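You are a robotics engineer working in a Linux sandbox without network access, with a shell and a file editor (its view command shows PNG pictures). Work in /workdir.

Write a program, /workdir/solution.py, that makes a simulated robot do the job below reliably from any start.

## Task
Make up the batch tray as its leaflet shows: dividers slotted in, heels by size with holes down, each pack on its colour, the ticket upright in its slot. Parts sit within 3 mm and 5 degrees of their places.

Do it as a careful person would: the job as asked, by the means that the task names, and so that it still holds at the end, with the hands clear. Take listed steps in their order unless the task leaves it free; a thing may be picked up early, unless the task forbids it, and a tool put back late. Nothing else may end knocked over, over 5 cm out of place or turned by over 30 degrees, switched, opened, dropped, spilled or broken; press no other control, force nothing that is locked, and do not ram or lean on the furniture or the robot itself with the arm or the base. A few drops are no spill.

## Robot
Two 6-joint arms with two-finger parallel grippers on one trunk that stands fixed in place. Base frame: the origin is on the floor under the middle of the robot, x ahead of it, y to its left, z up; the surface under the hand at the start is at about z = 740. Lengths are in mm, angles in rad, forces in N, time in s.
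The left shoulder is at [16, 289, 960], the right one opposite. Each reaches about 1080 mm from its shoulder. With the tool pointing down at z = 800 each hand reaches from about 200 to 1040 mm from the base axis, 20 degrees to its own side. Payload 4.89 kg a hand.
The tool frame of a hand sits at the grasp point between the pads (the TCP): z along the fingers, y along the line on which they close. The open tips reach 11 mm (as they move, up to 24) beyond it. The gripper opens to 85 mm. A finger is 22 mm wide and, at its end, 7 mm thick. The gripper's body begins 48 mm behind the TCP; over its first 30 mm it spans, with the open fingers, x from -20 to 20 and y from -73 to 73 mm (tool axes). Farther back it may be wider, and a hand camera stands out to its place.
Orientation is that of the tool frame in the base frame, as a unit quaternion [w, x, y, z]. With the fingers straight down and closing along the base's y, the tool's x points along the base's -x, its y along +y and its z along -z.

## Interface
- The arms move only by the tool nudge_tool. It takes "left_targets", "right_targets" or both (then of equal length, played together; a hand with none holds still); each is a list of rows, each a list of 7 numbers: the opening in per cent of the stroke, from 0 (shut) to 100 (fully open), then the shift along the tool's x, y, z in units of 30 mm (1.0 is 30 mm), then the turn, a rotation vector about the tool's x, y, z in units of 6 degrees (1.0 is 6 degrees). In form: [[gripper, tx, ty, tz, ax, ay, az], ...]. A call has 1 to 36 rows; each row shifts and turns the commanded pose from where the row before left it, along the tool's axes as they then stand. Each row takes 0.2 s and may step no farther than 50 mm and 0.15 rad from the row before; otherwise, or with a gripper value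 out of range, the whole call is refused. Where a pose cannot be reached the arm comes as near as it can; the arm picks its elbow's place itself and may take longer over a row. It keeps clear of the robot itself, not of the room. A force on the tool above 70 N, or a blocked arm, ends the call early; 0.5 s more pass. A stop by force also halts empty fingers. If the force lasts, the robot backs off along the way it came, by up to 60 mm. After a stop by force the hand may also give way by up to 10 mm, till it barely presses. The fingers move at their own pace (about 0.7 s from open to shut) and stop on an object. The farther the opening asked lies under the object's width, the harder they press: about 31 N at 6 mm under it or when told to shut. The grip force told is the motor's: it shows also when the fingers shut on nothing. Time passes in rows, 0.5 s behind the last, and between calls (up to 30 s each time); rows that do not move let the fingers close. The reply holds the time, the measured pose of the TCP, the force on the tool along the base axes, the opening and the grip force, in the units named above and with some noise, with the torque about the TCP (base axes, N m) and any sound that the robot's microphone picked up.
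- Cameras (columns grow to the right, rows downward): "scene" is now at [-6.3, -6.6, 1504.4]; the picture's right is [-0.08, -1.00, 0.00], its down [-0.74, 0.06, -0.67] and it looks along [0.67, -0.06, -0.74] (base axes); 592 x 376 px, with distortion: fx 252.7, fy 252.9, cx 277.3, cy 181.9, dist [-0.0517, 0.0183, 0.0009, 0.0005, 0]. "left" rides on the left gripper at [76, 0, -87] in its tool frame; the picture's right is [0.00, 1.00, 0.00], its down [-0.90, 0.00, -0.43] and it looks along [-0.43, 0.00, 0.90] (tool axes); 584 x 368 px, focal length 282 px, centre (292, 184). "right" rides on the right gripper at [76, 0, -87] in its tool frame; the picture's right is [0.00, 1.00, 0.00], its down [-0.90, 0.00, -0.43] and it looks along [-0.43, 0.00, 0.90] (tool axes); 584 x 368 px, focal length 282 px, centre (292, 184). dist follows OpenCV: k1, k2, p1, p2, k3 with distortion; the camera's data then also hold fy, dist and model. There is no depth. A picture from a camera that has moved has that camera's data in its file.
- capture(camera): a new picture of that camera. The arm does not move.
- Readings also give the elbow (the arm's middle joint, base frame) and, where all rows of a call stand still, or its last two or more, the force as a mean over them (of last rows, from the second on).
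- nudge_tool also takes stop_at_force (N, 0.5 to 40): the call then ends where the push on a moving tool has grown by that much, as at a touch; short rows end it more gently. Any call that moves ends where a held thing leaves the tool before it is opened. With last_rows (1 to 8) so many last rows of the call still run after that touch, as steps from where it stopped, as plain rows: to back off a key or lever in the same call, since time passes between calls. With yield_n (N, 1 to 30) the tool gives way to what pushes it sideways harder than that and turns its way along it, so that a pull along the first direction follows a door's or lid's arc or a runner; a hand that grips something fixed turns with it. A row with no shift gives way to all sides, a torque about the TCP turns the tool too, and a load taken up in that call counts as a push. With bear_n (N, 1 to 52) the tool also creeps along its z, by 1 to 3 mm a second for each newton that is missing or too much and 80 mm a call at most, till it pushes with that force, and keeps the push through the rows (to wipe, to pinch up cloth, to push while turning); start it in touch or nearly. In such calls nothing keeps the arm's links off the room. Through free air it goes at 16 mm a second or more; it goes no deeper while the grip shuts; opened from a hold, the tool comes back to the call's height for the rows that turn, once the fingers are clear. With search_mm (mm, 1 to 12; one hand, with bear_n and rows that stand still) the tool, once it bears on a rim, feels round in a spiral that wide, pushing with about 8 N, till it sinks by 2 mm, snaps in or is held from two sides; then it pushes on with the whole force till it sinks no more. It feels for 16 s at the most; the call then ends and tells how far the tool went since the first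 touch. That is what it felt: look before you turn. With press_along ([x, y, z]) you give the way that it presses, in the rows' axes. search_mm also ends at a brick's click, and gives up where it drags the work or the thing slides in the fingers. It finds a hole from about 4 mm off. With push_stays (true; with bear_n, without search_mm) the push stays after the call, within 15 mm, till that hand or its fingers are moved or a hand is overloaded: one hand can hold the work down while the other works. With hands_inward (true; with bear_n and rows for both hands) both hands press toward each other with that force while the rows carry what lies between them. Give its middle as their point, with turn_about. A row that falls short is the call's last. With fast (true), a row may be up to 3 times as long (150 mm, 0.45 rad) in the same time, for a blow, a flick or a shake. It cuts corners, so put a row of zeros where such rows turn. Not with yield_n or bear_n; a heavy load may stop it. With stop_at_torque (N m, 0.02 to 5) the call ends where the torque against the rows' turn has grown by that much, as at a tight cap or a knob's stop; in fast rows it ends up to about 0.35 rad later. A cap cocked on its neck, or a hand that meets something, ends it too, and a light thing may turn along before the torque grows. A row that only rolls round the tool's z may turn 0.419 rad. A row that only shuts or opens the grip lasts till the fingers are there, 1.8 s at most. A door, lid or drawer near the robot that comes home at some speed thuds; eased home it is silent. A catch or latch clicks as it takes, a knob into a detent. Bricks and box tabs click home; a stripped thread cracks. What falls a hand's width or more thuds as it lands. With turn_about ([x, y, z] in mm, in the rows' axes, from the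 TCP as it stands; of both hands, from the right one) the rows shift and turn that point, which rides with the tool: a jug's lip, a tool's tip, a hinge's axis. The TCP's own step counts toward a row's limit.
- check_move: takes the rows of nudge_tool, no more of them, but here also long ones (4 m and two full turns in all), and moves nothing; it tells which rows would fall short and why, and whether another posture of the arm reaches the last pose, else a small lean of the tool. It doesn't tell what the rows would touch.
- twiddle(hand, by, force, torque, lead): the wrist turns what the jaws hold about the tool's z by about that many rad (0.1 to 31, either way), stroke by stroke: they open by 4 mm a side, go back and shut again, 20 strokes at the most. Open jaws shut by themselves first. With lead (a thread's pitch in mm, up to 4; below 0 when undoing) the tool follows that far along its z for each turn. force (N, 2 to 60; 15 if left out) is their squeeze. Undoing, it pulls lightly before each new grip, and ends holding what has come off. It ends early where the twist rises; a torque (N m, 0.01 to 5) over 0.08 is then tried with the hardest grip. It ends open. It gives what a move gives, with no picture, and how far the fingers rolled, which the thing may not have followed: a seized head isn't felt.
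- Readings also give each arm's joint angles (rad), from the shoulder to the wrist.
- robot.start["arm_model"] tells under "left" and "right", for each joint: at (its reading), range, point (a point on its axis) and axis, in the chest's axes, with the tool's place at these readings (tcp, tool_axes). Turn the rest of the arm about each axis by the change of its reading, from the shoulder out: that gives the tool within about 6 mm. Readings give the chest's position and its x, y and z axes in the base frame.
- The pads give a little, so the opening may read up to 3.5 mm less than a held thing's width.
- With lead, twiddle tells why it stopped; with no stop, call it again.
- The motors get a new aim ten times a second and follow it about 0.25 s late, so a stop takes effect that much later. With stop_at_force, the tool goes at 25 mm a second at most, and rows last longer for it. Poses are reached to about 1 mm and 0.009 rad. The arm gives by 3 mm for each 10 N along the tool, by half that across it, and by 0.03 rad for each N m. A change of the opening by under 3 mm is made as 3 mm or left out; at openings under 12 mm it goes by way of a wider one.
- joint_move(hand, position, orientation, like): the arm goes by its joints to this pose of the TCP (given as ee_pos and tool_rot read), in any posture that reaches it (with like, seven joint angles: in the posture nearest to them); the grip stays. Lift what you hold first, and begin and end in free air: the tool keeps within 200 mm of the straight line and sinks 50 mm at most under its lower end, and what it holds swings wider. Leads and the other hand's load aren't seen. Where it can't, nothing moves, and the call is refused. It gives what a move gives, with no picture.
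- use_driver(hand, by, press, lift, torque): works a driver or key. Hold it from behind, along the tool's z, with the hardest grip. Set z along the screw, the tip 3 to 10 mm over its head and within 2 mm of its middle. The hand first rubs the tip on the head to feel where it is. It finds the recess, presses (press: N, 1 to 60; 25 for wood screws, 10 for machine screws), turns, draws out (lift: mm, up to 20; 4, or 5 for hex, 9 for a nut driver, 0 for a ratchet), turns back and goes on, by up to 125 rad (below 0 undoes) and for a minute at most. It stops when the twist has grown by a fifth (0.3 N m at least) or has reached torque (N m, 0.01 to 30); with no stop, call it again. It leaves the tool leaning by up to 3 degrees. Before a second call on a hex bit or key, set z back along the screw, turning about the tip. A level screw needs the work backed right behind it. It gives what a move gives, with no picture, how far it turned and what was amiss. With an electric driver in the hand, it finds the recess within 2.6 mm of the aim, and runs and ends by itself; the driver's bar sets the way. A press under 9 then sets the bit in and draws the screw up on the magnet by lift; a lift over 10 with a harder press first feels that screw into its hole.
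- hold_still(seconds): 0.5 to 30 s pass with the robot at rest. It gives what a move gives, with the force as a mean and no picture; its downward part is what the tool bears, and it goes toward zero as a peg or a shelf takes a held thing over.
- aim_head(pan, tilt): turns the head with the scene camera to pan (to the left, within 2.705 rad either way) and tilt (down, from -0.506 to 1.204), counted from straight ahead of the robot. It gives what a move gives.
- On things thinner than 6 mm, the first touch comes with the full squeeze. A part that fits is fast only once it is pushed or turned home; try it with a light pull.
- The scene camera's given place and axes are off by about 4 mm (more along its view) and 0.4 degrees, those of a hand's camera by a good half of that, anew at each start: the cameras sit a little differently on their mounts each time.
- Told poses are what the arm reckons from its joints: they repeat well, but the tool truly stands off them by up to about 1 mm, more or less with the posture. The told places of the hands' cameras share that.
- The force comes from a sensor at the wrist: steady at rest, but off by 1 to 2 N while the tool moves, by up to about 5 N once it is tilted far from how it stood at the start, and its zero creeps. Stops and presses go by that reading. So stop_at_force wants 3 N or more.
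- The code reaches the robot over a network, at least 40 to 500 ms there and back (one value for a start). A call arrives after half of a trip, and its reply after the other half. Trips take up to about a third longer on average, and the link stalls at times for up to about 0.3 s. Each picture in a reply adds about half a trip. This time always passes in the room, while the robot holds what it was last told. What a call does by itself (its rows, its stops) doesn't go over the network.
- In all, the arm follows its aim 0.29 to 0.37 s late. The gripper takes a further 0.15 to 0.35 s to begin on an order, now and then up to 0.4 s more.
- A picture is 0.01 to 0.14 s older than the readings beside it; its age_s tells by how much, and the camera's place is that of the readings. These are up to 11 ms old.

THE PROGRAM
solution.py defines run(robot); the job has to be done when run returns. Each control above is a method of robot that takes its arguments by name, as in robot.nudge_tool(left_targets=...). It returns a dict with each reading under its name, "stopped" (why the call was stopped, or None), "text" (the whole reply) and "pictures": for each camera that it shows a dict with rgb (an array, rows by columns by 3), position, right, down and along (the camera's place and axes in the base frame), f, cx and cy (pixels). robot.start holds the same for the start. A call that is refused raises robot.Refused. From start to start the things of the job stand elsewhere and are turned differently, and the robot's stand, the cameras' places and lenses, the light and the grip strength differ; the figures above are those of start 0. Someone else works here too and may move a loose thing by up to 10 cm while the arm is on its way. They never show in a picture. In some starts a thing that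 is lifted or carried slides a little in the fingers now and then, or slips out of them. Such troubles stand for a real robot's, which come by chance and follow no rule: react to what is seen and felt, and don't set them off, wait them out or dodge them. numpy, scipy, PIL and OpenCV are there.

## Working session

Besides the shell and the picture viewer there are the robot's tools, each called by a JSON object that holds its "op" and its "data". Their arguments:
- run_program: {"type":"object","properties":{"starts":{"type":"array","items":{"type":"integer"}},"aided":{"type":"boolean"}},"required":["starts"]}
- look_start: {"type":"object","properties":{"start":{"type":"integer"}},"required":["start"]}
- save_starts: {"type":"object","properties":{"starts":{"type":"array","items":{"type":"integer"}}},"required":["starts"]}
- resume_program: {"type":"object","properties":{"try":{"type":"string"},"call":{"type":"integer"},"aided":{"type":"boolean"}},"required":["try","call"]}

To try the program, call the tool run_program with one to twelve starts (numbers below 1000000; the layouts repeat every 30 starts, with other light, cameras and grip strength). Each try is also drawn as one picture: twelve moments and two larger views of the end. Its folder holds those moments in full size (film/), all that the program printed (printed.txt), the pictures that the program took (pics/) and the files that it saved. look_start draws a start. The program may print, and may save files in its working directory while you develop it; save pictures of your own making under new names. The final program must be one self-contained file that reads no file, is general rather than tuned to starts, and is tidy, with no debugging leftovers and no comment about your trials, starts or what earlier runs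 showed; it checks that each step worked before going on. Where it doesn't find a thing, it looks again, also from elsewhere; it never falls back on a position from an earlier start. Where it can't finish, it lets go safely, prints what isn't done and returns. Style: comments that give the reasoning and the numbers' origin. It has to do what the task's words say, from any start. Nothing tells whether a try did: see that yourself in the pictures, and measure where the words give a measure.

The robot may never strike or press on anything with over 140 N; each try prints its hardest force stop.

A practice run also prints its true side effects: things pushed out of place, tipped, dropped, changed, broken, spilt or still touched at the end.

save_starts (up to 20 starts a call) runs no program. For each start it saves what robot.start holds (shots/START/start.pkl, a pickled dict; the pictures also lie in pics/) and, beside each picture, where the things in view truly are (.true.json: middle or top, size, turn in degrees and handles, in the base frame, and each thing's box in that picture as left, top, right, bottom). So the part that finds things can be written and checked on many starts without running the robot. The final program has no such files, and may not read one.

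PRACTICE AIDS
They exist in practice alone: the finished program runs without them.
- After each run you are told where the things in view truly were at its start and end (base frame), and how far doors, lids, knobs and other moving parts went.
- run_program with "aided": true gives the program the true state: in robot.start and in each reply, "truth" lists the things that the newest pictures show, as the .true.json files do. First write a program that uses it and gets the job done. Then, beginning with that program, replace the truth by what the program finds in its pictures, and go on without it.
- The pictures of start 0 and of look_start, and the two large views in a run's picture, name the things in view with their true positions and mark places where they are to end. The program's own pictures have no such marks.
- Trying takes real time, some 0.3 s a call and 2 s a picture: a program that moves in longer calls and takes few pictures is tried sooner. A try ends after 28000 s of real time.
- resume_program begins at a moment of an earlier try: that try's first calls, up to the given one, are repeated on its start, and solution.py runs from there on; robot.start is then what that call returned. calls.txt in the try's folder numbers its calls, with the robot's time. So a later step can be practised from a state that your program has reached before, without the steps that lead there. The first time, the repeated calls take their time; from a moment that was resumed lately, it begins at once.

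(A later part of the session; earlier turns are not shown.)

```bash
cd /workdir && cat src/6_plan.py
```

```text
# --------------------------------------------------------------------------------- planning

HOVER = 75.0        # from this far over its grasp a part lies in the middle of the hand's picture
RELEASE = 2.0       # the fingers open this much beyond a part's width to let it go
MOST_FALL = 9.0     # where the fingers do not fit beside a heel or pack, it may be let go this far up
MOST_SLANT = 55 * DEG       # beyond this the gripper's body comes down to the bench
RELAY_POINT = (580.0, 0.0, 930.0)       # between the arms, 160 mm over the tray
RELAY_GAP = 55.0    # along a divider that both hands hold; their linkages are 40 mm wide
# To scoop the fallen ticket up, the open fingers come at 45 degrees and this far below their grasp: the
# upper one then passes 7 mm over it, and the lower one 5 mm under its overhanging top.
SCOOP_OPENING, SCOOP_DROP = 42, 34.0


@functools.cache
def hand_points(opening):
    """Points all over the fingers, the gripper and its camera."""
    return np.concatenate([np.linspace(a, b, 12) for body in finger_bodies(opening) + HAND_BODIES
                           for a, b in itertools.combinations(body, 2)])


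def tool_at(tips, yaw, width, lean=0.0, roll=0.0):
    """The tool's pose with the middle between its finger tips at that point."""
    return flat(*tips, yaw) @ frame(turn=(roll, 0, 0)) @ pitched(lean) @ DOWN @ frame((0, 0, -tip_reach(width)))


def hovering(tool):
    """Straight back along the fingers, which costs no reach when they lean outward."""
    return tool @ frame((0, 0, -HOVER))


def scooping(card, grasp):
    """The tool's pose with the fallen ticket in its grasp, once that is tipped up about its foot."""
    return card @ TICKET_ON_CARD @ frame(turn=(-np.pi / 4, 0, 0)) @ grasp.hold


# take and hold are the tool's pose in the part's frame before and after the fingers shut; gap is the
# least room between the open fingers and the part.
Grasp = collections.namedtuple("Grasp", "price take hold width gap")
Plan = collections.namedtuple("Plan", "price hand grasp goal")
Relay = collections.namedtuple("Relay", "price hand grasp goal onward")


def by_price(options):
    return sorted(options, key=lambda option: option[0])


def pack_section(kind, x):
    """Middle, direction and width of a pack's arc at x."""
    ring = along(np.r_[kind.outline, kind.outline[:1]], 0.25)[0]
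    yaw = -np.arcsin(x / 125.0)     # the radius of its middle line
    on_line = ring[np.abs(apply(inverse(flat(x, 0, 0, yaw)), at_height(ring, 0))[:, 0]) < 0.3]
    near, far = on_line[on_line[:, 1].argmin()], on_line[on_line[:, 1].argmax()]
    return *(near + far) / 2, yaw, np.linalg.norm(far - near)


def grip_spots(kind, lifting):
    """Where a part can be gripped: x, y, the direction of the pads, width, top, depth and price."""
    if kind.family == "heel":
        length, width, height = HEEL_SIZE[kind.name]
        x = HEEL_WIDEST * length - 2        # the straight flanks lie in front of the widest place
        # A heel is widest at its top, so 7 mm of it are enough, and the fingers stay out of its cell.
        return [(x, 0, 0, width, height + HEEL_SLOPE * x, 7, 0),
                (0, 0, np.pi / 2, length, height - HEEL_SLOPE * length / 2, 5, 8)]
    if kind.family == "pack":
        # Held off its middle, it swings down by 20 degrees once it is lifted.
        return [(*pack_section(kind, x), PACK_HEIGHT, 7, abs(x) / 1.5) for x in ((0,) if lifting else (0, -28, 28))]
    if kind.family == "divider":
        # Clear of the notches, and of the long dividers that a short one crosses.
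        xs = (-12, 22, -46, 56, -105, 100, -145, 145) if kind.name == "long" else (0, -16, 16, -64, 64, -102, 102)
        return [(x, 0, 0, DIVIDER_THICKNESS, DIVIDER_HEIGHT, 15, abs(x - xs[0]) / 4) for x in xs]
    # As deep as leaves the finger tips 13 mm over its slot.
    return [(x, 0, 0, TICKET_SIZE[1], TICKET_SIZE[2], 26, abs(x) / 5) for x in (0, -18, 18)]


@functools.cache
def grasps(kind, lifting=True):
    """The ways to take a part, the plainest first.

    A lean about the line on which the fingers close gains reach and leaves the pads upright. A roll
    across it is for what cannot be reached otherwise: one finger then stands higher than the other.
    """
    found = []
    rolls = [0] if kind.family == "divider" else range(-20, 21, 4)
    spots = [spot + (3.0,) for spot in grip_spots(kind, lifting)]
    if kind.family in ("heel", "pack"):     # for tight places: less deep, and with less room beside the part
        spots += [(*spot[:5], 4, spot[6] + 16, 1.5) for spot in grip_spots(kind, lifting)]
    for spot, flip, lean, roll in itertools.product(spots, (0, np.pi), range(-42, 43, 7), rolls):
        x, y, yaw, width, top, depth, price, gap = spot
        price += abs(lean) / 3 + abs(roll) * 2
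        lean, roll = lean * DEG, roll * DEG
        step = width / 2 * np.sin(abs(roll))
        z = max(top - depth - step, 1 + 11 * np.sin(abs(lean)) + step + 7 * np.sin(abs(roll)))
        if kind is TICKET:
            # The pads tip the ticket to their own slant, over the edge of its stand's 30 mm foot.
            hold = tool_at((x, y, z), yaw + flip, width, lean)
            edge = frame((0, -15 * np.sign(roll), -kind.rest))
            take = edge @ frame(turn=(roll, 0, 0)) @ inverse(edge) @ hold
            found.append(Grasp(price, take, hold, width, 8 + (top + kind.rest) * np.sin(abs(roll))))
        elif z + step < top - 3.5:
            take = tool_at((x, y, z), yaw + flip, width, lean, roll)
            # A pack gives more on its bulging side than on its hollow one, and so moves that way in the grip.
            hold = frame((0, -1.1, 0)) @ take if kind.family == "pack" else take
            found.append(Grasp(price, take, hold, width, gap + step))
    return by_price(found)


def edge_grasps(kind, side):
    """The ways to take a divider by its two long edges when its side +y or -y is up."""
    lying, found = kind.middle @ frame(turn=(-side * np.pi / 2, 0, 0)), []
    xs = np.linspace(-0.7, 0.7, 15) * kind.half_length
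    for x, flip, lean, beyond in itertools.product(xs, (0, np.pi), (0, -12, 12, -24, 24), (3, -0.3, -1.3)):
        z = -DIVIDER_THICKNESS / 2 - beyond + 11 * np.sin(abs(lean) * DEG)
        hold = lying @ tool_at((x, 0, z), flip, DIVIDER_HEIGHT, lean * DEG)
        found.append(Grasp(abs(x) / 15 + abs(lean) / 2 + 2 * (3 - beyond), hold, hold, DIVIDER_HEIGHT, 2.5))
    return by_price(found)


def scoop_grasps():
    """The ways to take the fallen ticket: 16 mm deep, so that the lower finger stays off the bench."""
    _, width, height = TICKET_SIZE
    holds = [(abs(x) / 5 + abs(lean) / 3, tool_at((x, 0, height - 16), flip, width, lean * DEG))
             for x, flip, lean in itertools.product((0, -18, 18), (0, np.pi), range(-28, 29, 7))]
    return [Grasp(price, hold, hold, width, 0) for price, hold in holds]


def presses(kind, pose):
    """The ways to set the finger tips on a part's top to slide it: apart if it lies level, or else together."""
    if kind.family == "heel":
        _, width, height = HEEL_SIZE[kind.name]
        spots, yaws, opening = [(0, frame((0, 0, height), (0, -np.arctan(HEEL_SLOPE), 0)))], (0, 180), width - 20
    else:
        spots, yaws, opening = [(0, frame((0, 0, kind.height)))], range(0, 360, 45), 26
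        if not is_level(pose):
            # Pressed at its lowest place, it does not drag along what it rests on.
            rim = at_height(grown(kind.outline, -4.0), kind.height)
            heights = apply(pose, rim)[:, 2]
            lowest = rim[heights < heights.min() + 1.5].mean(0)
            spots = [(20 * (1 - share), frame(lowest * (share, share, 1))) for share in (1, 0.7, 0.35, 0)]
    opening, found = opening * is_level(pose), []
    tips = corners((-11, 11), (-opening / 2 - 7, opening / 2 + 7), (tip_reach(opening),))
    for (price, top), yaw, lean in itertools.product(spots, yaws, range(-42, 43, 7)):
        tool = tool_at((0, 0, 0), yaw * DEG, opening, lean * DEG)
        if not is_level(pose):
            tool = inverse(pose @ top) @ flat(*(pose @ top)[:3, 3], yaw_of(pose)) @ tool
        # The fingers touch with whatever of their tips comes first.
        ends = apply(tool, tips)
        hold = top @ frame(-ends[ends[:, 2] < ends[:, 2].min() + 0.8].mean(0)) @ tool
        found.append(Grasp(price + abs(lean) / 3, hold, hold, opening, 0))
    return by_price(found)


class Planner:
    """Chooses hand and grasp for one part among the things as they now stand. Prices are about in mm of error risked."""

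    def __init__(self, scene, part):
        self.scene, self.part, self.kind = scene, part, part.kind
        self.relief = scene.relief(without=part)

    def fits(self, tool, opening):
        return self.relief.lift_needed(tool, hand_points(round(opening))) <= 0.5

    def opening(self, grasp, tool):
        """The widest opening, up to 6 mm a side more than needed, from which the fingers shut on the part alone."""
        widths = [grasp.width + 1] + [min(STROKE, grasp.width + 2 * (grasp.gap + spare)) for spare in (0, 2, 4, 6)]
        free = list(itertools.takewhile(lambda width: self.fits(tool, width), widths))[1:]
        return min(free[::-1], key=lambda width: self.doubt(tool, width), default=None)

    def doubt(self, tool, opening):
        return self.scene.surroundings.doubt(tool, hand_points(round(opening))[::2])

    def fall(self, grasp, tool):
        return max(0.0, self.relief.lift_needed(tool, hand_points(round(grasp.width + RELEASE))))

    def risk(self, tool, opening):
        """The price of perhaps meeting a strange thing, or whatever stopped the hand before."""
        misses = [offset(tool, shunned) / np.repeat([15, 15 * DEG], 3) for shunned in self.part.shunned]
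        return 200 * np.sqrt(self.doubt(tool, opening)) + sum(30 * np.exp(-miss @ miss) for miss in misses)

    @staticmethod
    def strain(hand, *tools, spare=0.0):
        """Short reaches and a wrist far from its stops leave room for corrections."""
        price = 0.0
        for tool in tools:
            if tool[2, 2] > -np.cos(MOST_SLANT) or not (posture := Posture(hand, tool)).possible(spare):
                return np.inf
            price = max(price, posture.stretch / 300 + abs(posture.roll) / 2)
        return price

    def price_to_take(self, hand, grasp, pose):
        tool = pose @ grasp.take
        price = grasp.price + self.strain(hand, tool, hovering(tool))
        opening = self.opening(grasp, tool) if price < np.inf else None
        return price + self.risk(tool, opening) if opening else np.inf

    def price_to_put(self, hand, grasp, goal):
        tool = goal @ grasp.hold
        # In the tray the goal is still to be corrected by sight and touch, and is reached from over the rim.
        price = (self.strain(hand, tool, raised(tool, RIM + clearance(self.kind)), spare=4)
                 if self.scene.over_tray(goal) else self.strain(hand, tool, hovering(tool)))
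        if price < np.inf:
            fall = self.fall(grasp, tool)
            most = MOST_FALL if self.kind.family in ("heel", "pack") else 0.5
            price += fall + self.risk(tool, grasp.width) if fall <= most else np.inf
        return price

    def onward(self, hand, grasp, goals, paid=0.0, limit=np.inf):
        """The cheapest of goals, a list of (price, pose), for a hand that holds the part; None if none is under limit."""
        best = None
        for price, goal in by_price(goals):
            if paid + price >= limit:
                break
            price += paid + self.price_to_put(hand, grasp, goal)
            if price < limit:
                best, limit = Plan(price, hand, grasp, goal), price
        return best

    def move(self, goals):
        """The cheapest way for one hand to take the part to one of goals, or None."""
        best, limit = None, np.inf
        for grasp, hand in itertools.product(grasps(self.kind), HANDS):
            if grasp.price < limit:
                best = self.onward(hand, grasp, goals, self.price_to_take(hand, grasp, self.part.pose), limit) or best
                limit = best.price if best else limit
        return best

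    def stopovers(self, goals):
        """The resting places from which one hand can go on to one of goals, with the price of that."""
        ways = (self.onward(hand, grasp, goals) for grasp, hand in itertools.product(grasps(self.kind), HANDS))
        ways = list(itertools.islice(filter(None, ways), 16))
        places = [(min((way.price + self.price_to_take(way.hand, way.grasp, place) for way in ways), default=np.inf), place)
                  for place in self.scene.resting_places(self.part)]
        return [place for place in places if place[0] < np.inf]

    def relay(self, goals):
        """For a divider on its side: one hand takes it by its edges, and the other from that one by its faces.

        A quarter turn would lay one hand on the bench. So each hand turns by an eighth, to its own side.
        """
        side, best, limit = np.sign(self.part.pose[2, 1]), None, np.inf
        for hand, yaw in itertools.product(HANDS, (0, -25, 25)):
            way_round = 0 if side == SIDE[hand] else 180
            station = (flat(*RELAY_POINT, (way_round + yaw) * DEG) @ frame(turn=(side * np.pi / 4, 0, 0))
                       @ inverse(self.kind.middle))
            seconds = [self.onward(OTHER[hand], grasp, goals, grasp.price + self.strain(
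                OTHER[hand], station @ grasp.hold, hovering(station @ grasp.hold))) for grasp in grasps(self.kind)]
            seconds = by_price(filter(None, seconds))
            for grasp in edge_grasps(self.kind, side):
                second = next((plan for plan in seconds
                               if abs(plan.grasp.hold[0, 3] - grasp.hold[0, 3]) >= RELAY_GAP), None)
                if second and grasp.price + second.price < limit:
                    price = (second.price + abs(yaw) / 10 + self.strain(hand, station @ grasp.hold)
                             + self.price_to_take(hand, grasp, self.part.pose))
                    if price < limit:
                        best, limit = Relay(price, hand, grasp, station, second), price
        return best

    def holds(self):
        """The ways to get hold of the part without lifting it, as (price, hand, grasp).

        The finger tips' rubber holds a heel better than the wood under it does. A pack has to be gripped.
        """
        pose = self.part.pose
        if self.kind.family == "pack":
            found = [(self.price_to_take(hand, grasp, pose), hand, grasp)
                     for grasp, hand in itertools.product(grasps(self.kind, lifting=False), HANDS)]
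        else:
            found = [(press.price + self.strain(hand, tool, hovering(tool), spare=4) + self.risk(tool, press.width), hand, press)
                     for press, hand in itertools.product(presses(self.kind, pose), HANDS)
                     if self.fits(tool := pose @ press.hold, press.width)]
        return by_price(hold for hold in found if hold[0] < np.inf)

    def slide(self, goal):
        """The cheapest way to slide the part to goal, or None."""
        return next((Plan(price, hand, grasp, goal) for price, hand, grasp in self.holds
                     if self.strain(hand, goal @ grasp.hold, spare=4) < np.inf
                     and self.fits(goal @ grasp.hold, grasp.width + RELEASE)), None)

    def make_room(self):
        """For a part that the fingers cannot get round: the shortest slide to where they can, or None."""
        kind, pose = self.kind, self.part.pose
        x, y, _ = (pose @ kind.middle)[:3, 3]
        lying = flat(x, y, BENCH + FLOOR * self.scene.over_tray(pose), yaw_of(pose))

        def sunk(shift, turn):
            """How much of it would be in other things, if it lay level there."""
            return np.mean(self.relief.depths(apply(frame(shift) @ lying @ flat(0, 0, 0, turn), kind.body)) > 1)

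        shifts = [(x, y, 0) for x, y in itertools.product(range(-60, 61, 4), repeat=2)]
        turns = np.array((0, 22, -22, 45, -45) if is_level(pose) else (0,)) * DEG
        moves = by_price((np.hypot(*shift[:2]) + abs(turn) / DEG / 2, np.array(shift), turn)
                         for shift, turn in itertools.product(shifts, turns))
        plain, fallback = [grasp for grasp in grasps(kind) if grasp.price < 17 and grasp.hold[2, 2] < -0.98], None
        for _, shift, turn in moves:
            if sunk(shift, turn) or max(sunk(t * shift, t * turn) for t in (0.25, 0.5, 0.75)) > sunk(0 * shift, 0) + 0.03:
                continue
            end = frame(shift) @ lying @ flat(0, 0, 0, turn)
            goal = end @ inverse(lying) @ pose
            if self.scene.surroundings.inland(end[:3, 3]) > 30 and any(
                    self.price_to_take(hand, grasp, end) < 30 for grasp in plain for hand in HANDS):
                if plan := self.slide(goal):
                    return plan
            elif not is_level(pose):        # at least it comes to lie level
                fallback = fallback or self.slide(goal)
        return fallback


class CardPlanner(Planner):
    """Finds the fallen ticket a way to the bench's front edge, and a grasp there."""

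    def __init__(self, scene, card):
        super().__init__(scene, card)
        # The toll for sliding it by one cell is 1, and 1 more for each cell of it that is in another thing.
        surroundings = scene.surroundings
        self.cell, self.cells = surroundings.cell, surroundings.cells
        blocked = (self.relief.heights[::self.cell, ::self.cell] > 0) | (surroundings.heights > 0) | surroundings.brink
        outline = (at_height(CARD_OUTLINE, 0) @ card.pose[:3, :3].T)[:, :2] / self.cell + 15
        footprint = cv2.fillConvexPoly(np.zeros((31, 31), np.float32), np.round(outline).astype(np.int32), 1)
        self.tolls = 1 + cv2.filter2D(blocked.astype(np.float32), -1, cv2.GaussianBlur(footprint, (0, 0), 1.5))

    def tolls_to(self, point):
        """From each cell, the sum of the tolls on the cheapest way to point."""
        total = np.full_like(self.tolls, 1e9)
        total[self.cells(point)] = 0
        for _ in range(max(total.shape)):
            total = np.minimum(total, cv2.erode(total, None) + self.tolls)
        return total

    def touches(self, points):
        return self.relief.depths(points).max() > -0.5 or self.scene.surroundings.doubt(frame(), points) > 0

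    def straight_slide(self, goal, freely):
        """A slide on which the hand meets nothing, and if freely, neither does the ticket; or None."""
        for price, hand, press in self.holds:
            start, end = self.part.pose @ press.hold, goal @ press.hold
            if self.strain(hand, end, hovering(end), spare=4) < np.inf:
                dared, top = self.doubt(start, press.width), apply(inverse(press.hold), CARD.upright.points)
                if all(self.strain(hand, tool) < np.inf and self.fits(tool, press.width)
                       and self.doubt(tool, press.width) <= dared and not (freely and self.touches(apply(tool, top)))
                       for tool in path(hand, start, end, 12.0, 0.15)):
                    return Plan(price, hand, press, goal)
        return None

    def toward(self, place):
        """The next slide on the way to place: 230 mm at most, or 48 while the ticket still rests on other things."""
        pose = self.part.pose
        level = pose[2, 3] < BENCH + 1
        if level and distance(pose, place) < 230 and (plan := self.straight_slide(place, freely=True)):
            return plan
        ways = np.arange(0, 360, 10) * DEG
        lengths = np.arange(self.cell, 230 if level else 48, self.cell)
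        shifts = np.c_[np.cos(ways), np.sin(ways), 0 * ways][:, None] * lengths[:, None]
        cells = self.cells(pose[:3, 3] + shifts)
        # Way made now is counted cheaper, and none under 24 mm is tried, so that the slides are few and long.
        totals = np.cumsum(0.8 * self.tolls[cells] - 0.3, 1) + self.tolls_to(self.turning_point(place))[cells]
        plans = (self.straight_slide(frame(shift) @ pose, freely=False)
                 for shift in shifts[:, 5:].reshape(-1, 3)[np.argsort(totals[:, 5:], None)[:200:4]])
        return next(filter(None, plans), None)

    @staticmethod
    def turning_point(place):
        return place[:3, 3] + (40, 0, 0)

    def can_scoop(self, place, plan, spare):
        """Whether all of the hand that comes lower than the ticket stays that far out from the bench's edge."""
        tool = scooping(place, plan.grasp)
        low = raised(tool, -SCOOP_DROP)
        points = apply(low, hand_points(SCOOP_OPENING))
        return (self.scene.surroundings.inland(points[self.relief.depths(points) > -3]).max() < -spare
                and self.strain(plan.hand, tool, low, hovering(low)) < np.inf)

    def scoops(self, goals):
        """Places over the edge, each with a plan from there to one of goals. The farther in its middle, the safer it lies."""
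        plans = [self.onward(hand, grasp, goals, grasp.price) for grasp, hand in itertools.product(scoop_grasps(), HANDS)]
        plans, tolls = by_price(filter(None, plans))[:24], self.tolls_to(self.part.pose[:3, 3])
        disc, found = level_grid((0, 0), 48, self.cell, 1).reshape(-1, 3), []
        for inland, y, yaw in itertools.product((14, 11, 8), range(-450, 451, 30), (-135, -112, -90, -68, -45)):
            place = self.scene.surroundings.edge @ flat(inland, y, 0, yaw * DEG)
            if not self.touches(self.turning_point(place) + disc):
                price = tolls[self.cells(self.turning_point(place))] / 5 + abs(y) / 60 - 2 * inland
                found += [(price + plan.price, place, plan) for plan in plans]
        return ((place, plan) for _, place, plan in by_price(found) if self.can_scoop(place, plan, spare=5))


def clearance(kind):
    """How far over other things a part is carried: it may swing by 5 degrees in the fingers, and sink by 6 mm or, the ticket, by 18."""
    return (20 if kind.family == "ticket" else 8) + 0.1 * kind.half_length
```

```bash
cd /workdir && sed -n 1,330p src/7_job.py
```

```text
# -------------------------------------------------------------------------------------- job

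WORK_AREA = ((750.0, 0.0), (400.0, 660.0))      # middle and half size of the bench within reach
TRAVEL = BENCH + 140.0      # an empty hand at this height is over everything on the bench
PARKED = {hand: flat(450, 520 * SIDE[hand], 1100) @ DOWN for hand in HANDS}
# Of the 3 mm and 5 degrees allowed, 0.7 mm and 1 degree are kept for the error of sight. A part is
# put closer than that, so that the last inspection does not fail it for a second error of sight.
STILL_GOOD, NEAR_ENOUGH = (2.3, 4 * DEG), (1.8, 2.8 * DEG)
MOST_TRIES = 12


class Job:
    def __init__(self, robot):
        self.arms, self.scene = Arms(robot), None
        self.tray_lost = False
        self.undone = None      # the steps still to do, once the parts have been found

    # ---- getting about

    @staticmethod
    def overhead(hand, pose):
        """The pose lifted to the height for travel, and drawn in toward the arm if that is too far."""
        pose = raised(pose, max(0.0, TRAVEL - pose[2, 3]))
        inward = np.r_[np.multiply(ARM_BASE, (1, SIDE[hand], 1))[:2] - pose[:2, 3], 0]
        while Posture(hand, pose).stretch > UPPER_ARM + FOREARM - 6:
            pose = frame(0.005 * inward) @ pose
        return pose

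    def travel(self, hand, goal):
        """Take an empty hand to goal, over the top of everything."""
        way = [self.overhead(hand, self.arms.aim[hand]), self.overhead(hand, goal), goal]
        if self.arms.move(hand, *way) or np.linalg.norm(self.arms.pose(hand)[:3, 3] - goal[:3, 3]) > 10:
            raise Trouble(f"the {hand} hand did not get where it should")

    def park(self, hand):
        if np.linalg.norm(self.arms.aim[hand][:3, 3] - PARKED[hand][:3, 3]) > 10:
            self.travel(hand, PARKED[hand])

    def feel(self, hand, goal, force=4.0, slow=8.0):
        """Go to goal with a stop at touch, the last slow mm at 5 mm a second. Returns the way left."""
        left = goal[:3, 3] - self.arms.aim[hand][:3, 3]
        near = frame(-slow * left / max(np.linalg.norm(left), slow)) @ goal
        way = path(hand, self.arms.aim[hand], near, 4.0, 0.03) + path(hand, near, goal, 1.0, 0.01)
        self.arms.play({hand: way}, stop_at_force=force)
        return float(np.linalg.norm(goal[:3, 3] - self.arms.pose(hand)[:3, 3]))

    def withdraw(self, hand):
        """Draw the fingers back along themselves, and open them wide once they are out of the cells."""
        tool = self.arms.aim[hand]
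        self.arms.move(hand, tool @ frame((0, 0, -24)), step=8.0)
        self.arms.opening[hand] = STROKE
        self.arms.move(hand, tool @ frame((0, 0, -34)), hovering(tool))

    # ---- looking

    def overview(self, shift=0.0):
        """Six pictures from 430 mm up that take in the bench; shift moves them for a second opinion."""
        views = []
        for x, y, yaw, pitch in ((740, 250, 0, 27), (840, 480, -90, 10), (545, 370, 0, 12)):
            goals = {hand: camera_at((x - abs(shift) / 2, (y + shift) * SIDE[hand], 1170), yaw * SIDE[hand] * DEG, pitch * DEG)
                     for hand in HANDS}
            if min(self.arms.aim[hand][2, 3] for hand in HANDS) < 1000:      # under the leaflets' tops
                for hand in HANDS:
                    self.park(hand)
            self.arms.move_both(goals)
            views += [self.arms.view(hand) for hand in HANDS]
        return views

    def look_round(self, point, reach, turn=0):
        """Pictures of a point from three sides, by the hand that gets there best."""
        poses = {}
        for hand in HANDS:
            poses[hand] = []
            for side in (-1, 0, 1):
                options = [(abs(swing - 75) / 10 + (slant - 22) / 4, camera_on(point, reach, (side * swing + turn) * DEG, slant * DEG))
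                           for swing in (75, 50, 25) for slant in (22, 32, 42)]
                poses[hand] += by_price(option for option in options if Posture(hand, option[1]).possible())[:1]
        hand = min(HANDS, key=lambda hand: sum(price - 100 for price, _ in poses[hand]) - SIDE[hand] * point[1] / 1000)
        if not poses[hand]:
            raise Trouble("a place to look at is out of reach")
        self.park(OTHER[hand])
        self.arms.opening[hand] = STROKE
        views = []
        for _, pose in poses[hand]:
            self.travel(hand, pose)
            views.append(self.arms.view(hand))
        return views

    @staticmethod
    def sweep_for_tray(views, model, centre, half):
        sweep = Sweep(views, centre, half, np.hypot(*INSIDE), cell=4.0)
        found = sweep.likeliest(model, frame((0, 0, BENCH)), np.arange(0, 360, 4) * DEG, count=4, most_points=400)
        return best_fit(views, model, [pose for _, pose in found], reaches=(10, 8, 5, 3, 2, 1), least=0.1)

    def set_up(self):
        """Find the tray, correct both cameras' mounts on its prints and find the parts."""
        model = tray_model()
        for shift in (0, -70, 70):
            views, close = self.overview(shift), []
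            _, tray = self.sweep_for_tray(views, model, *WORK_AREA)
            for hand in ("right", "left"):
                self.park(OTHER[hand])
                # Turned and slanted differently, so that a mount's shifts and turns can be told apart.
                for yaw, slant in ((-80, 20), (0, 25), (80, 5)):
                    pose = camera_on(tray[:3, 3], 275, yaw * DEG * SIDE[hand], slant * DEG)
                    if Posture(hand, pose).possible():
                        self.travel(hand, pose)
                        close.append(self.arms.view(hand))
            tray, mounts = calibrate(views + close, model, tray)
            scores = [agreement([view], model, tray) for view in close]
            log('tray', show(tray), mounts, np.array(scores)); _pickle.dump((tray, mounts), open('cal.pickle', 'wb'))  #DEV
            if len(scores) >= 4 and min(scores) > 0.6:
                self.scene, self.arms.mount = Scene(tray), mounts
                return self.take_stock(views, close)
        raise Trouble("the tray was not found")

    def take_stock(self, views, close):
        scene, rack = self.scene, Model()
        for name, y in RACK:
            rack.join(DIVIDERS[name].upright, flat(0, y, 0))
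        found = Sweep(views + close, *WORK_AREA, 210, cell=3.0).likeliest(
            rack, frame((0, 0, BENCH + DIVIDERS["long"].rest)), np.arange(0, 360, 2) * DEG, count=5, most_points=250)
        score, pose = best_fit(views + close, rack, [pose for _, pose in found], reaches=(8, 5, 3, 2, 1))
        log('rack', score, show(pose))  #DEV
        if score > 0.5:
            scene.rack = raised(pose, BENCH - pose[2, 3])
            for name, y in RACK[::-1]:
                part = next(part for part in scene.parts if part.kind is DIVIDERS[name] and part.pose is None)
                scene.settle(part, pose @ flat(0, y, 0))
        sweep = Sweep(views + close, *WORK_AREA, max(kind.half_length for kind in PACKS) + 8)
        for part in scene.parts:
            if part.kind.family != "divider":
                score, pose = scene.find_upright(part, sweep)
                log(' ', part.kind, round(score, 2), show(pose)[[0, 1, 5]] if score else None)  #DEV
                # From so far up, a drawing on a leaflet can pass for a part, so doubtful ones get a closer look.
                if score > SURE + 0.1:
                    scene.settle(part, pose)
                elif score:
                    part.lose(pose[:3, 3])
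        for part in scene.parts:
            if part.pose is None:
                self.find(part)
        tray = apply(scene.tray, corners((-168, 168), (-125, 140), (0, RIM)))
        rack = [] if scene.rack is None else [apply(scene.rack, corners((-107, 107), (-55, 55), (0, 15)))]
        scene.surroundings = Surroundings(views, [tray] + rack + [apply(part.pose, part.kind.body) for part in scene.parts])

    def follow_tray(self, views):
        """Correct the tray's place on pictures that show some of it. Returns False if it is not where it was."""
        scene = self.scene
        score, tray = fit(views, scene.tray_model(), scene.tray, spread=(3, 3, 0, 0, 0, 0.003 * len(views) ** 2), least=0.02)
        log('  tray', round(score, 2), showd(scene.tray, tray)[[0, 1, 5]])  #DEV
        self.tray_lost = score < 0.45
        if not self.tray_lost:
            scene.move_tray(tray)
        return not self.tray_lost

    def find_tray(self):
        scene = self.scene
        for turn in (0, 20, -20):
            views = self.look_round(scene.tray[:3, 3], 360, turn)
            score, tray = self.sweep_for_tray(views, scene.tray_model(), scene.tray[:2, 3], 130)
            if score > 0.45:
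                scene.move_tray(tray)
                self.tray_lost = False
                return views
        raise Trouble("the tray is no longer to be seen")

    def sight(self, part, views, centre, half):
        sweep = Sweep(views, centre, half, part.kind.half_length + 45, cell=2.0 if np.max(half) < 200 else 3.0)
        upright = self.scene.find_upright(part, sweep)
        log('  upright', part.kind, round(upright[0], 2), show(upright[1]) if upright[0] else None)  #DEV
        if upright[0] > SURE + 0.15:
            return upright
        tumbled = self.scene.find_tumbled(part, sweep)
        log('  tumbled', round(tumbled[0], 2), show(tumbled[1]) if tumbled[0] else None)  #DEV
        # With three more ways to move, a tumbled model always fits a little better, also to a part that lies level.
        if upright[0] > tumbled[0] - 0.05 or upright[0] > 0.55 and np.abs(
                apply(upright[1], part.kind.body) - apply(tumbled[1], part.kind.body)).max() < 5:
            return max(upright[0], tumbled[0]), upright[1]
        return tumbled

    def find(self, part):
        """Look for a part round where it was last, and then all over the bench."""
        kind, near = part.kind, part.near
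        dump(self, part)  #DEV
        for shift in (0, -70, 70, None):
            if near is not None:
                point = np.r_[near[:2], BENCH + 20]
                # Far enough off to take in the part after a move or a fall of 130 mm.
                score, pose = self.sight(part, self.look_round(point, 260 + 0.7 * kind.half_length, (shift or 0) / 5), point[:2], 130)
                if score > SURE:
                    log('  found', true_error(self.arms, kind, pose))  #DEV
                    return self.scene.settle(part, pose)
                part.ruled_out.append(point)
            if shift is not None:
                score, pose = self.sight(part, self.overview(shift), *WORK_AREA)
                near = (pose @ kind.middle)[:3, 3] if score else None
        raise Trouble(f"the {kind} was not found")

    def measure(self, part, views, expected):
        """Measure a part on close pictures. Returns False if it is not about there."""
        kind, starts = part.kind, [expected]
        if not is_level(expected):
            spread = (1, 1, 1, 0.02, 0.005, 0.005)
        elif kind is CARD:      # it may have lagged behind the fingers
            spread = LYING
            starts = [expected @ flat(x, y, 0) for x, y in itertools.product(range(-18, 19, 9), repeat=2)]
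        elif not kind.faces:
            # A pack fits almost as well when slid along its own arc, so the fit starts from several places.
            spread = LYING
            starts = [expected @ flat(x, 0, 0, yaw * DEG) for x in (0, -5, 5) for yaw in (0, -4, 4)]
        elif kind is TICKET and len(views) > 1:
            spread = STANDING
        else:
            # A plate is seen edge on, and only the rack gives its notches a plain background to tell its place along.
            spread = (0 if kind is TICKET or self.scene.over_tray(expected) else 2, 30, 0, 0, 0, 0.02)
        score, pose = best_fit(views, kind.model(expected), starts, spread=spread, least=0.15)
        log('  look', round(score, 2), showd(expected, pose)[[0, 1, 5]], true_error(self.arms, kind, pose))  #DEV
        if score < 0.55:
            part.lose((expected @ kind.middle)[:3, 3])
        else:
            part.pose = kind.straightened(pose) if spread is STANDING else pose
        return part.pose is not None

    def check(self, part, hand, expected):
        """Measure a part, and the tray with it, on a picture from right over it."""
        kind, view = part.kind, self.arms.view(hand)
        if not self.measure(part, [view], expected):
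            raise Trouble(f"the {kind} is not where it should be")
        pose = part.pose
        if self.scene.over_tray(pose):
            before = self.scene.tray
            self.follow_tray([view])
            if kind.faces and is_level(pose):       # its place along is not seen, but it goes with the tray
                pose = pose @ frame(((inverse(pose) @ self.scene.tray @ inverse(before) @ pose)[0, 3], 0, 0))
        self.scene.settle(part, pose)

    def inspect(self):
        """Measure all that is in the tray once more, since a later step may have touched an earlier one's part."""
        views = self.look_round(self.scene.tray[:3, 3], 300)
        if not self.follow_tray(views):
            views = self.find_tray()
        for part in self.scene.contents():
            self.measure(part, views, part.pose)

    # ---- taking a part

    def hover_over(self, part, plan):
        """Bring the hand over a part and look once more. Returns the tool's pose for the grasp."""
        self.park(OTHER[plan.hand])
        self.arms.opening[plan.hand] = STROKE
        self.travel(plan.hand, hovering(part.pose @ plan.grasp.take))
        self.check(part, plan.hand, part.pose)
        return part.pose @ plan.grasp.take

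    def approach(self, hand, tool, opening):
        """Set the fingers, which takes three rows, and go down to 40 mm before tool."""
        self.arms.opening[hand] = opening
        self.arms.move(hand, *3 * [hovering(tool)], tool @ frame((0, 0, -40)))

    def seize(self, part, plan):
        """Grip a part where it lies. Returns its pose."""
        arms, hand, grasp, kind = self.arms, plan.hand, plan.grasp, part.kind
        tool = self.hover_over(part, plan)
        pose, opening = part.pose, Planner(self.scene, part).opening(grasp, tool)
        if opening is None:
            raise Trouble(f"there is no room for the fingers at the {kind}")
        self.approach(hand, tool, opening)
        part.lose((pose @ kind.middle)[:3, 3])
        left = self.feel(hand, tool)
        if left > 3 or not arms.shut_on(hand, grasp.width):
            log('  failed', left, arms.width(hand), arms.reading[hand + '_ft_force'])  #DEV
            part.shunned.append(tool)
            arms.grip(hand, opening)
            self.withdraw(hand)
            raise Trouble(f"the fingers did not get hold of the {kind}")
        log('  grip', arms.width(hand), 'of', round(grasp.width, 1), 'opening', round(opening), arms.reading[hand + '_ft_force'])  #DEV
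        return pose

    def take(self, part, plan):
        self.seize(part, plan)
        part.slides, tool = 0, self.arms.aim[plan.hand]
        # Straight up, but the ticket has to leave its stand along its own upright.
        way_out = (tool @ inverse(plan.grasp.hold))[:3, 2] if part.kind is TICKET else np.array([0, 0, 1])
        self.arms.move(plan.hand, frame(20 * way_out) @ tool, step=6.0)

    def carry(self, part, hand, grasp, end):
        """Carry a part to the tool pose end, no higher than what is in the way asks for."""
        start, relief, surroundings = self.arms.aim[hand], self.scene.relief(), self.scene.surroundings
        body = apply(inverse(grasp.hold), part.kind.body)
        whole = np.r_[body, hand_points(round(grasp.width))[::5]]
        level = raised(start, max(0.0, end[2, 3] - start[2, 3]))
        way = [level] + path(hand, level, end, 10.0, 0.035)
        # Whatever the pictures leave in doubt at either end has been dared already.
        dared = max(surroundings.doubt(pose, whole) for pose in (start, end))
        lifts = [max(clearance(part.kind) + relief.lift_needed(pose, whole),
                     next((lift for lift in range(0, 90, 15) if surroundings.doubt(raised(pose, lift), whole) <= dared), 90))
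                 for pose in way]
        way = [raised(pose, lift) for pose, lift in zip(way, ndimage.maximum_filter1d(lifts, 7))]
        log('  carry lifts', np.round(ndimage.maximum_filter1d(lifts, 7)[::3]).astype(int))  #DEV
        if self.arms.move(hand, *way[:-1:3], way[-1], step=33.0, turn=0.11):
            raise Trouble(f"the {part.kind} met something on its way")

    def hand_over(self, part, relay):
        arms, first, second = self.arms, relay.hand, relay.onward
        self.carry(part, first, relay.grasp, relay.goal @ relay.grasp.hold)
        tool = arms.pose(first) @ inverse(relay.grasp.hold) @ second.grasp.hold
        arms.opening[second.hand] = 30.0
        self.travel(second.hand, tool @ frame((0, 0, -100)))
        arms.move(second.hand, tool @ frame((0, 0, -30)))
        met = self.feel(second.hand, tool) > 3
        log('  relay', met, showd(tool, arms.pose(second.hand)))  #DEV
        if met or not arms.shut_on(second.hand, second.grasp.width):
            arms.grip(second.hand, 30.0)
            self.withdraw(second.hand)
            raise Trouble(f"the {part.kind} could not be handed over")
        arms.let_go(first, 12.0)
        self.withdraw(first)
        self.park(first)

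    # ---- putting it down

    def slot_in(self, hand, kind, hold, seat):
        """Bring a plate part way into its slot. Returns its seat as corrected by touch, or None if it does not go in.

        It has about a millimetre of play along itself. So one end goes in first, short of its wall, and
        is pushed up to it; the other end then swings down about the place where it touches.
        """
        arms, half, depth = self.arms, kind.half_length, BENCH + RIM - seat[2, 3]
```

```bash
cd /workdir && sed -n 331,623p src/7_job.py
```

```text
        # A divider's end must stay between its ribs. Its other end stays over the rim even if it has swung in the fingers.
        short, over, inside, rise = (6.0, 20.0, 9.0, 14.0) if kind is TICKET else (2.2, 12.0, 16.0, 30.0)
        slope = rise / (2 * half)

        def tilted(way, back, inside, slope):
            end = frame((way * (half - back), 0, depth), (0, way * slope, 0))
            return seat @ end @ frame((-way * half, 0, -inside)) @ hold

        way = min((1, -1), key=lambda way: Posture(hand, tilted(way, short, -over, slope)).stretch)
        arms.move(hand, tilted(way, short, -over, slope), step=6.0, turn=0.03)
        left = self.feel(hand, tilted(way, short, inside, slope))
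        log('  end in', round(left, 1), arms.reading[hand + '_ft_force'])  #DEV
        # The ticket's slot is a funnel, where it may rub; on the rim it would have stopped the whole way short.
        if left > (inside - 2 if kind is TICKET else 4):
            return None
        inside -= left if left > 2 else 0
        arms.move(hand, tilted(way, -short, inside, slope), step=0.6, stop_at_force=3)
        wall = way * offset(tilted(way, 0, inside, slope) @ inverse(hold), arms.aim[hand] @ inverse(hold))[0]
        log('  at wall', bool(arms.reading['stopped']), round(wall, 1), arms.reading[hand + '_ft_force'])  #DEV
        seat = seat @ frame((way * (wall - (2.0 if kind is TICKET else 0.7)), 0, 0))
        arms.move(hand, tilted(way, 0, inside, 0), step=1.5, turn=0.015, stop_at_force=8)
        log('  level', bool(arms.reading['stopped']), arms.reading[hand + '_ft_force'], arms.reading[hand + '_ft_torque'])  #DEV
        return seat

    def lower(self, part, plan):
        """Carry a held part to its goal and down. Returns its pose, or None if it does not get there."""
        arms, scene, hand, grasp, kind = self.arms, self.scene, plan.hand, plan.grasp, part.kind
        goal = plan.goal
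        self.carry(part, hand, grasp, raised(goal, BENCH + RIM + clearance(kind) - goal[2, 3]) @ grasp.hold)
        if scene.over_tray(goal):
            place, view = inverse(scene.tray) @ goal, arms.view(hand)
            view.hide(apply(arms.pose(hand) @ inverse(grasp.hold), kind.body), margin=8)
            log('  held', true_error(arms, kind, arms.pose(hand) @ inverse(grasp.hold)))  #DEV
            if not self.follow_tray([view]):
                return None
            goal = scene.tray @ place
        tool = goal @ grasp.hold
        if kind.faces and any(within(scene.tray @ place, goal, NEAR_ENOUGH) for place in PLACES[kind]):
            seat = self.slot_in(hand, kind, grasp.hold, goal)
            tool = None if seat is None else seat @ grasp.hold
        else:
            arms.move(hand, raised(tool, arms.aim[hand][2, 3] - tool[2, 3]), step=10.0)
        if tool is None:
            arrived = False
        elif kind.family in ("heel", "pack"):
            fall = Planner(scene, part).fall(grasp, tool)
            # A heel that falls the last few millimetres lands a fifth of that toward its heavy back.
            drift = goal[:3, 0] * fall / 5 * (kind.family == "heel")
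            left = self.feel(hand, frame(-drift) @ raised(tool, fall))
            log('  down: fall', round(fall, 1), 'left', round(left, 1))  #DEV
            arrived = left + fall < 13      # it may have sunk in the fingers, but on a divider it would stop 22 mm up
        else:
            left = self.feel(hand, raised(tool, -8), force=6, slow=12) - 8      # it may have slid up in the fingers
            log('  seated', round(left, 1), arms.reading[hand + '_ft_force'])  #DEV
            # A divider may catch part way down. The ticket may have sunk in the fingers, but outside its slot it would stop 16 mm up.
            arrived = left < (10 if kind is TICKET else 2.5) or not scene.over_tray(goal)
        if arrived:
            return goal
        arms.move(hand, raised(arms.aim[hand], RIM), step=6.0)
        return None

    def deliver(self, part, plan):
        """Put a held part down. One that does not go in has slid in the fingers: it is put aside to be gripped anew."""
        pose = first = self.lower(part, plan)
        if pose is None:
            aside = [(0, part.home)] if part.home is not None else []
            aside += [(20 + distance(place, plan.goal) / 50, place) for place in self.scene.resting_places(part)
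                      if not (self.tray_lost and self.scene.over_tray(place))]
            plan = Planner(self.scene, part).onward(plan.hand, plan.grasp, aside)
            pose = self.lower(part, plan) if plan else None
            if pose is None:
                raise Trouble(f"the {part.kind} could not be put down")
            print(f"The {part.kind} did not go in and is put aside.")
        self.arms.let_go(plan.hand, RELEASE if part.kind.family in ("heel", "pack") else 14.0)
        self.withdraw(plan.hand)
        if first is None:
            part.lose((pose @ part.kind.middle)[:3, 3])
        else:
            self.check(part, plan.hand, pose)

    def drag(self, part, plan, place):
        """Slide a part under the finger tips, which press on it with 4 N."""
        arms, hand = self.arms, plan.hand
        tool = self.hover_over(part, plan)
        self.approach(hand, tool, plan.grasp.width)
        arms.move(hand, raised(tool, 14))
        left = self.feel(hand, raised(tool, -4), force=3.0)
        start = arms.aim[hand]
        end = self.scene.tray @ place @ inverse(part.pose) @ start
        # The ticket has far to go, and a faster hand needs a harder push to stay in touch.
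        pace, push = (4, 10) if part.kind is CARD and is_level(part.pose) else (1, 4)
        arms.move(hand, *pace * [start], start, end, end, step=2.0 * pace, turn=0.03 * pace,
                  bear_n=push, press_along=(-start[2, :3]).tolist())
        log('  slide: left', round(left, 1), showd(end, arms.pose(hand)), arms.reading[hand + '_ft_force'])  #DEV
        arms.move(hand, raised(arms.aim[hand], 10), step=4.0)

    def shift(self, part, plan, place):
        """Slide a pack between the fingers: first at its present height, so that an end comes off a divider."""
        arms, hand, middle = self.arms, plan.hand, part.kind.middle
        pose, goal = self.seize(part, plan), self.scene.tray @ place
        now, then = (pose @ middle)[:3, 3], (goal @ middle)[:3, 3]
        over = flat(*then[:2], now[2] + 1, yaw_of(goal) - yaw_of(pose)) @ frame(-now) @ pose
        arms.move(hand, raised(arms.aim[hand], 1), over @ plan.grasp.hold, step=2.0, turn=0.03, stop_at_force=10)
        left = self.feel(hand, goal @ plan.grasp.hold)
        log('  slide: left', round(left, 1), arms.reading[hand + '_ft_force'])  #DEV
        arms.let_go(hand, RELEASE)

    def slide(self, part, plan):
        place, part.slides = inverse(self.scene.tray) @ plan.goal, part.slides + 1
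        (self.shift if part.kind.family == "pack" else self.drag)(part, plan, place)
        self.withdraw(plan.hand)
        self.check(part, plan.hand, self.scene.tray @ place)

    # ---- a ticket that has fallen on its face

    def scoop(self, card, plan):
        """Reach under the ticket's overhanging top, tip it up and grip it."""
        arms, hand = self.arms, plan.hand
        tool = scooping(card.pose, plan.grasp)
        low = raised(tool, -SCOOP_DROP)
        self.park(OTHER[hand])
        self.travel(hand, hovering(low))
        self.approach(hand, low, SCOOP_OPENING)
        there = self.feel(hand, low) < 2
        log('  under', there, showd(low, arms.pose(hand)))  #DEV
        if there:
            arms.move(hand, tool, step=4.0)
        if not (there and arms.shut_on(hand, plan.grasp.width)):
            arms.grip(hand, SCOOP_OPENING)
            self.withdraw(hand)
            raise Trouble("the fingers did not get under the ticket")
        arms.move(hand, raised(tool, 20), step=6.0)

    def rescue(self, part, goals):
        """It cannot be pinched off the bench. So it is slid part way over the front edge and taken by its faces there."""
        card = Part(CARD)
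        card.pose = part.pose @ flat(0, 0, 0, np.pi * (part.pose[2, 1] < 0)) @ inverse(TICKET_ON_CARD)
        part.lose(card.pose[:3, 3])
        # On the bench its corners come out up to 3 mm off; the lowest thing for it to rest on is 8 mm high.
        level = apply(card.pose, CARD.body)[:, 2].max() < BENCH + 6
        if level:
            card.pose = flat(*card.pose[:2, 3], BENCH, yaw_of(card.pose))
        for hand in HANDS:
            self.park(hand)
        for place, onward in itertools.islice(CardPlanner(self.scene, card).scoops(goals), 60):
            start = hovering(raised(scooping(place, onward.grasp), -SCOOP_DROP))
            if self.arms.reaches(onward.hand, self.overhead(onward.hand, start), start, scooping(place, onward.grasp)):
                break
        else:
            raise Trouble("there is no place to take the fallen ticket")
        log('  rescue at', show(place), onward.hand, onward.price, show(onward.grasp.hold))  #DEV
        for _ in range(MOST_TRIES):
            planner = CardPlanner(self.scene, card)
            if level and within(place, card.pose, (8, 8 * DEG)) and planner.can_scoop(card.pose, onward, spare=2.5):
                self.scoop(card, onward)
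                return self.deliver(part, onward)
            plan = planner.toward(place)
            if not plan:
                break
            log('  leg', plan.hand, round(plan.price, 1), show(card.pose), '->', show(plan.goal))  #DEV
            part.lose(plan.goal[:3, 3])
            if not level:       # it comes down on the way, and has to be looked for
                self.drag(card, plan, inverse(self.scene.tray) @ plan.goal)
                return self.withdraw(plan.hand)
            self.slide(card, plan)
        raise Trouble("the fallen ticket could not be slid to the bench's edge")

    # ---- the steps

    def advance(self, part, places):
        """Do whatever brings a part nearer to one of its places."""
        kind, planner = part.kind, Planner(self.scene, part)
        dump(self, part)  #DEV
        goals = [(0, self.scene.tray @ place) for place in places]
        goal = goals[0][1]
        log(f'{kind} t={self.arms.reading["clock"]} at', show(part.pose), 'off', showd(goal, part.pose))  #DEV
        in_its_cell = distance(part.pose, goal) < 25 and abs(wrap(yaw_of(part.pose) - yaw_of(goal))) < 50 * DEG
        slides = kind.family == "pack" or kind.family == "heel" and is_level(part.pose)
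        slide = planner.slide(goal) if slides and in_its_cell else None
        # A slide is the gentler correction; where three have not done it, the part is lifted out again.
        if slide and part.slides < 3:
            return self.slide(part, slide)
        plan = planner.move(goals)
        if not plan or plan.price > 30:
            stopovers = [(price + 10, place) for price, place in planner.stopovers(goals)]
            options = [plan, planner.move(stopovers)]
            if kind.family == "divider" and kind.model(part.pose) is not kind.upright:
                options.append(planner.relay(goals + [(20, part.home)] + stopovers))
            plan = min(filter(None, options), key=lambda plan: plan.price, default=None)
        if not plan and kind is TICKET and kind.model(part.pose) is not kind.upright:
            return self.rescue(part, goals)
        if not plan:
            slide = slide or (None if kind.faces else planner.make_room())
            if slide:
                log('  make room', showd(part.pose, slide.goal))  #DEV
                return self.slide(part, slide)
            part.lose((part.pose @ kind.middle)[:3, 3])
            raise Trouble(f"there is no way to take the {kind}")
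        log(f'  plan {type(plan).__name__} {plan.hand} price {plan.price:.1f} grasp {plan.grasp.price:.1f} to', show(inverse(self.scene.tray) @ plan.goal)[[0, 1, 2, 5]])  #DEV
        self.take(part, plan)
        if isinstance(plan, Relay):
            self.hand_over(part, plan)
            plan = plan.onward
        self.deliver(part, plan)

    def set_down(self, hand):
        """After trouble: lower whatever a hand still holds until it touches, and let go. Returns where."""
        if self.arms.load[hand]:
            with contextlib.suppress(Dropped):
                self.feel(hand, raised(self.arms.aim[hand], BENCH - self.arms.aim[hand][2, 3]))
            point = self.arms.pose(hand)[:3, 3]
            self.arms.let_go(hand, 8.0)
            self.withdraw(hand)
            return point
        return None

    def in_place(self, part, places, limits):
        return part.pose is not None and any(within(self.scene.tray @ place, part.pose, limits) for place in places)

    def bring(self, part, places):
        """Work at a part until it is seen in one of places, which are given in the tray's frame."""
        for attempt in range(MOST_TRIES + 1):
            if self.tray_lost:
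                self.find_tray()
            if part.pose is None:
                self.find(part)
            if self.in_place(part, places, NEAR_ENOUGH if attempt < 4 else STILL_GOOD):
                log('  DONE', part.kind, showd(self.scene.tray @ places[0], part.pose)[[0, 1, 5]])  #DEV
                return
            if attempt < MOST_TRIES:
                try:
                    self.advance(part, places)
                except Trouble as trouble:
                    print(f"Trying again, as {trouble}.")
                    log('TROUBLE', trouble)  #DEV
                    for point in [getattr(trouble, "point", None)] + [self.set_down(hand) for hand in HANDS]:
                        if point is not None:
                            part.lose(point)
        raise Trouble(f"the {part.kind} would not go into its place")

    def steps(self):
        """The leaflet's order: each part with its places. A plate that is the same at both ends has two."""
        steps = []
        for kind, places in PLACES.items():
            parts = [part for part in self.scene.parts if part.kind is kind]
            if kind.family == "heel":       # either heel of a pair may go into either cell
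                def price(part, place):
                    plan = Planner(self.scene, part).move([(0, self.scene.tray @ place)])
                    return plan.price if plan else 100
                parts = min(parts, parts[::-1], key=lambda parts: sum(map(price, parts, places)))
            share = len(places) // len(parts)
            steps += [(part, places[share * index:share * (index + 1)]) for index, part in enumerate(parts)]
        return steps

    def work(self):
        self.set_up()
        steps = self.steps()
        self.undone = list(steps)
        for _ in range(3):
            while self.undone:
                self.bring(*self.undone[0])
                self.undone.pop(0)
            self.inspect()
            self.undone = [step for step in steps if not self.in_place(*step, STILL_GOOD)]
            log('FINAL', [str(part.kind) for part, _ in self.undone], np.array([min(np.linalg.norm(offset(self.scene.tray @ place, part.pose)[:3]) for place in places) for part, places in steps if part.pose is not None]).round(1))  #DEV
            if not self.undone:
                return
        raise Trouble("the last inspection keeps finding parts out of place")

    def clear_hands(self):
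        for hand in HANDS:
            with contextlib.suppress(Trouble):
                self.set_down(hand)
            with contextlib.suppress(Trouble):
                self.park(hand)


def within(place, pose, limits):
    miss = offset(place, pose)
    return np.linalg.norm(miss[:3]) < limits[0] and np.linalg.norm(miss[3:]) < limits[1]


def run(robot):
    job = Job(robot)
    try:
        job.work()
        print("The tray is made up, and every part was seen in its place.")
    except Trouble as trouble:
        undone = "everything" if job.undone is None else ", ".join(str(part.kind) for part, _ in job.undone)
        print(f"Stopped, as {trouble}. Not done: {undone or 'the last inspection'}.")
        log('FAILED', trouble)  #DEV
    job.clear_hands()
    log('END', job.arms.reading['clock'])  #DEV
```

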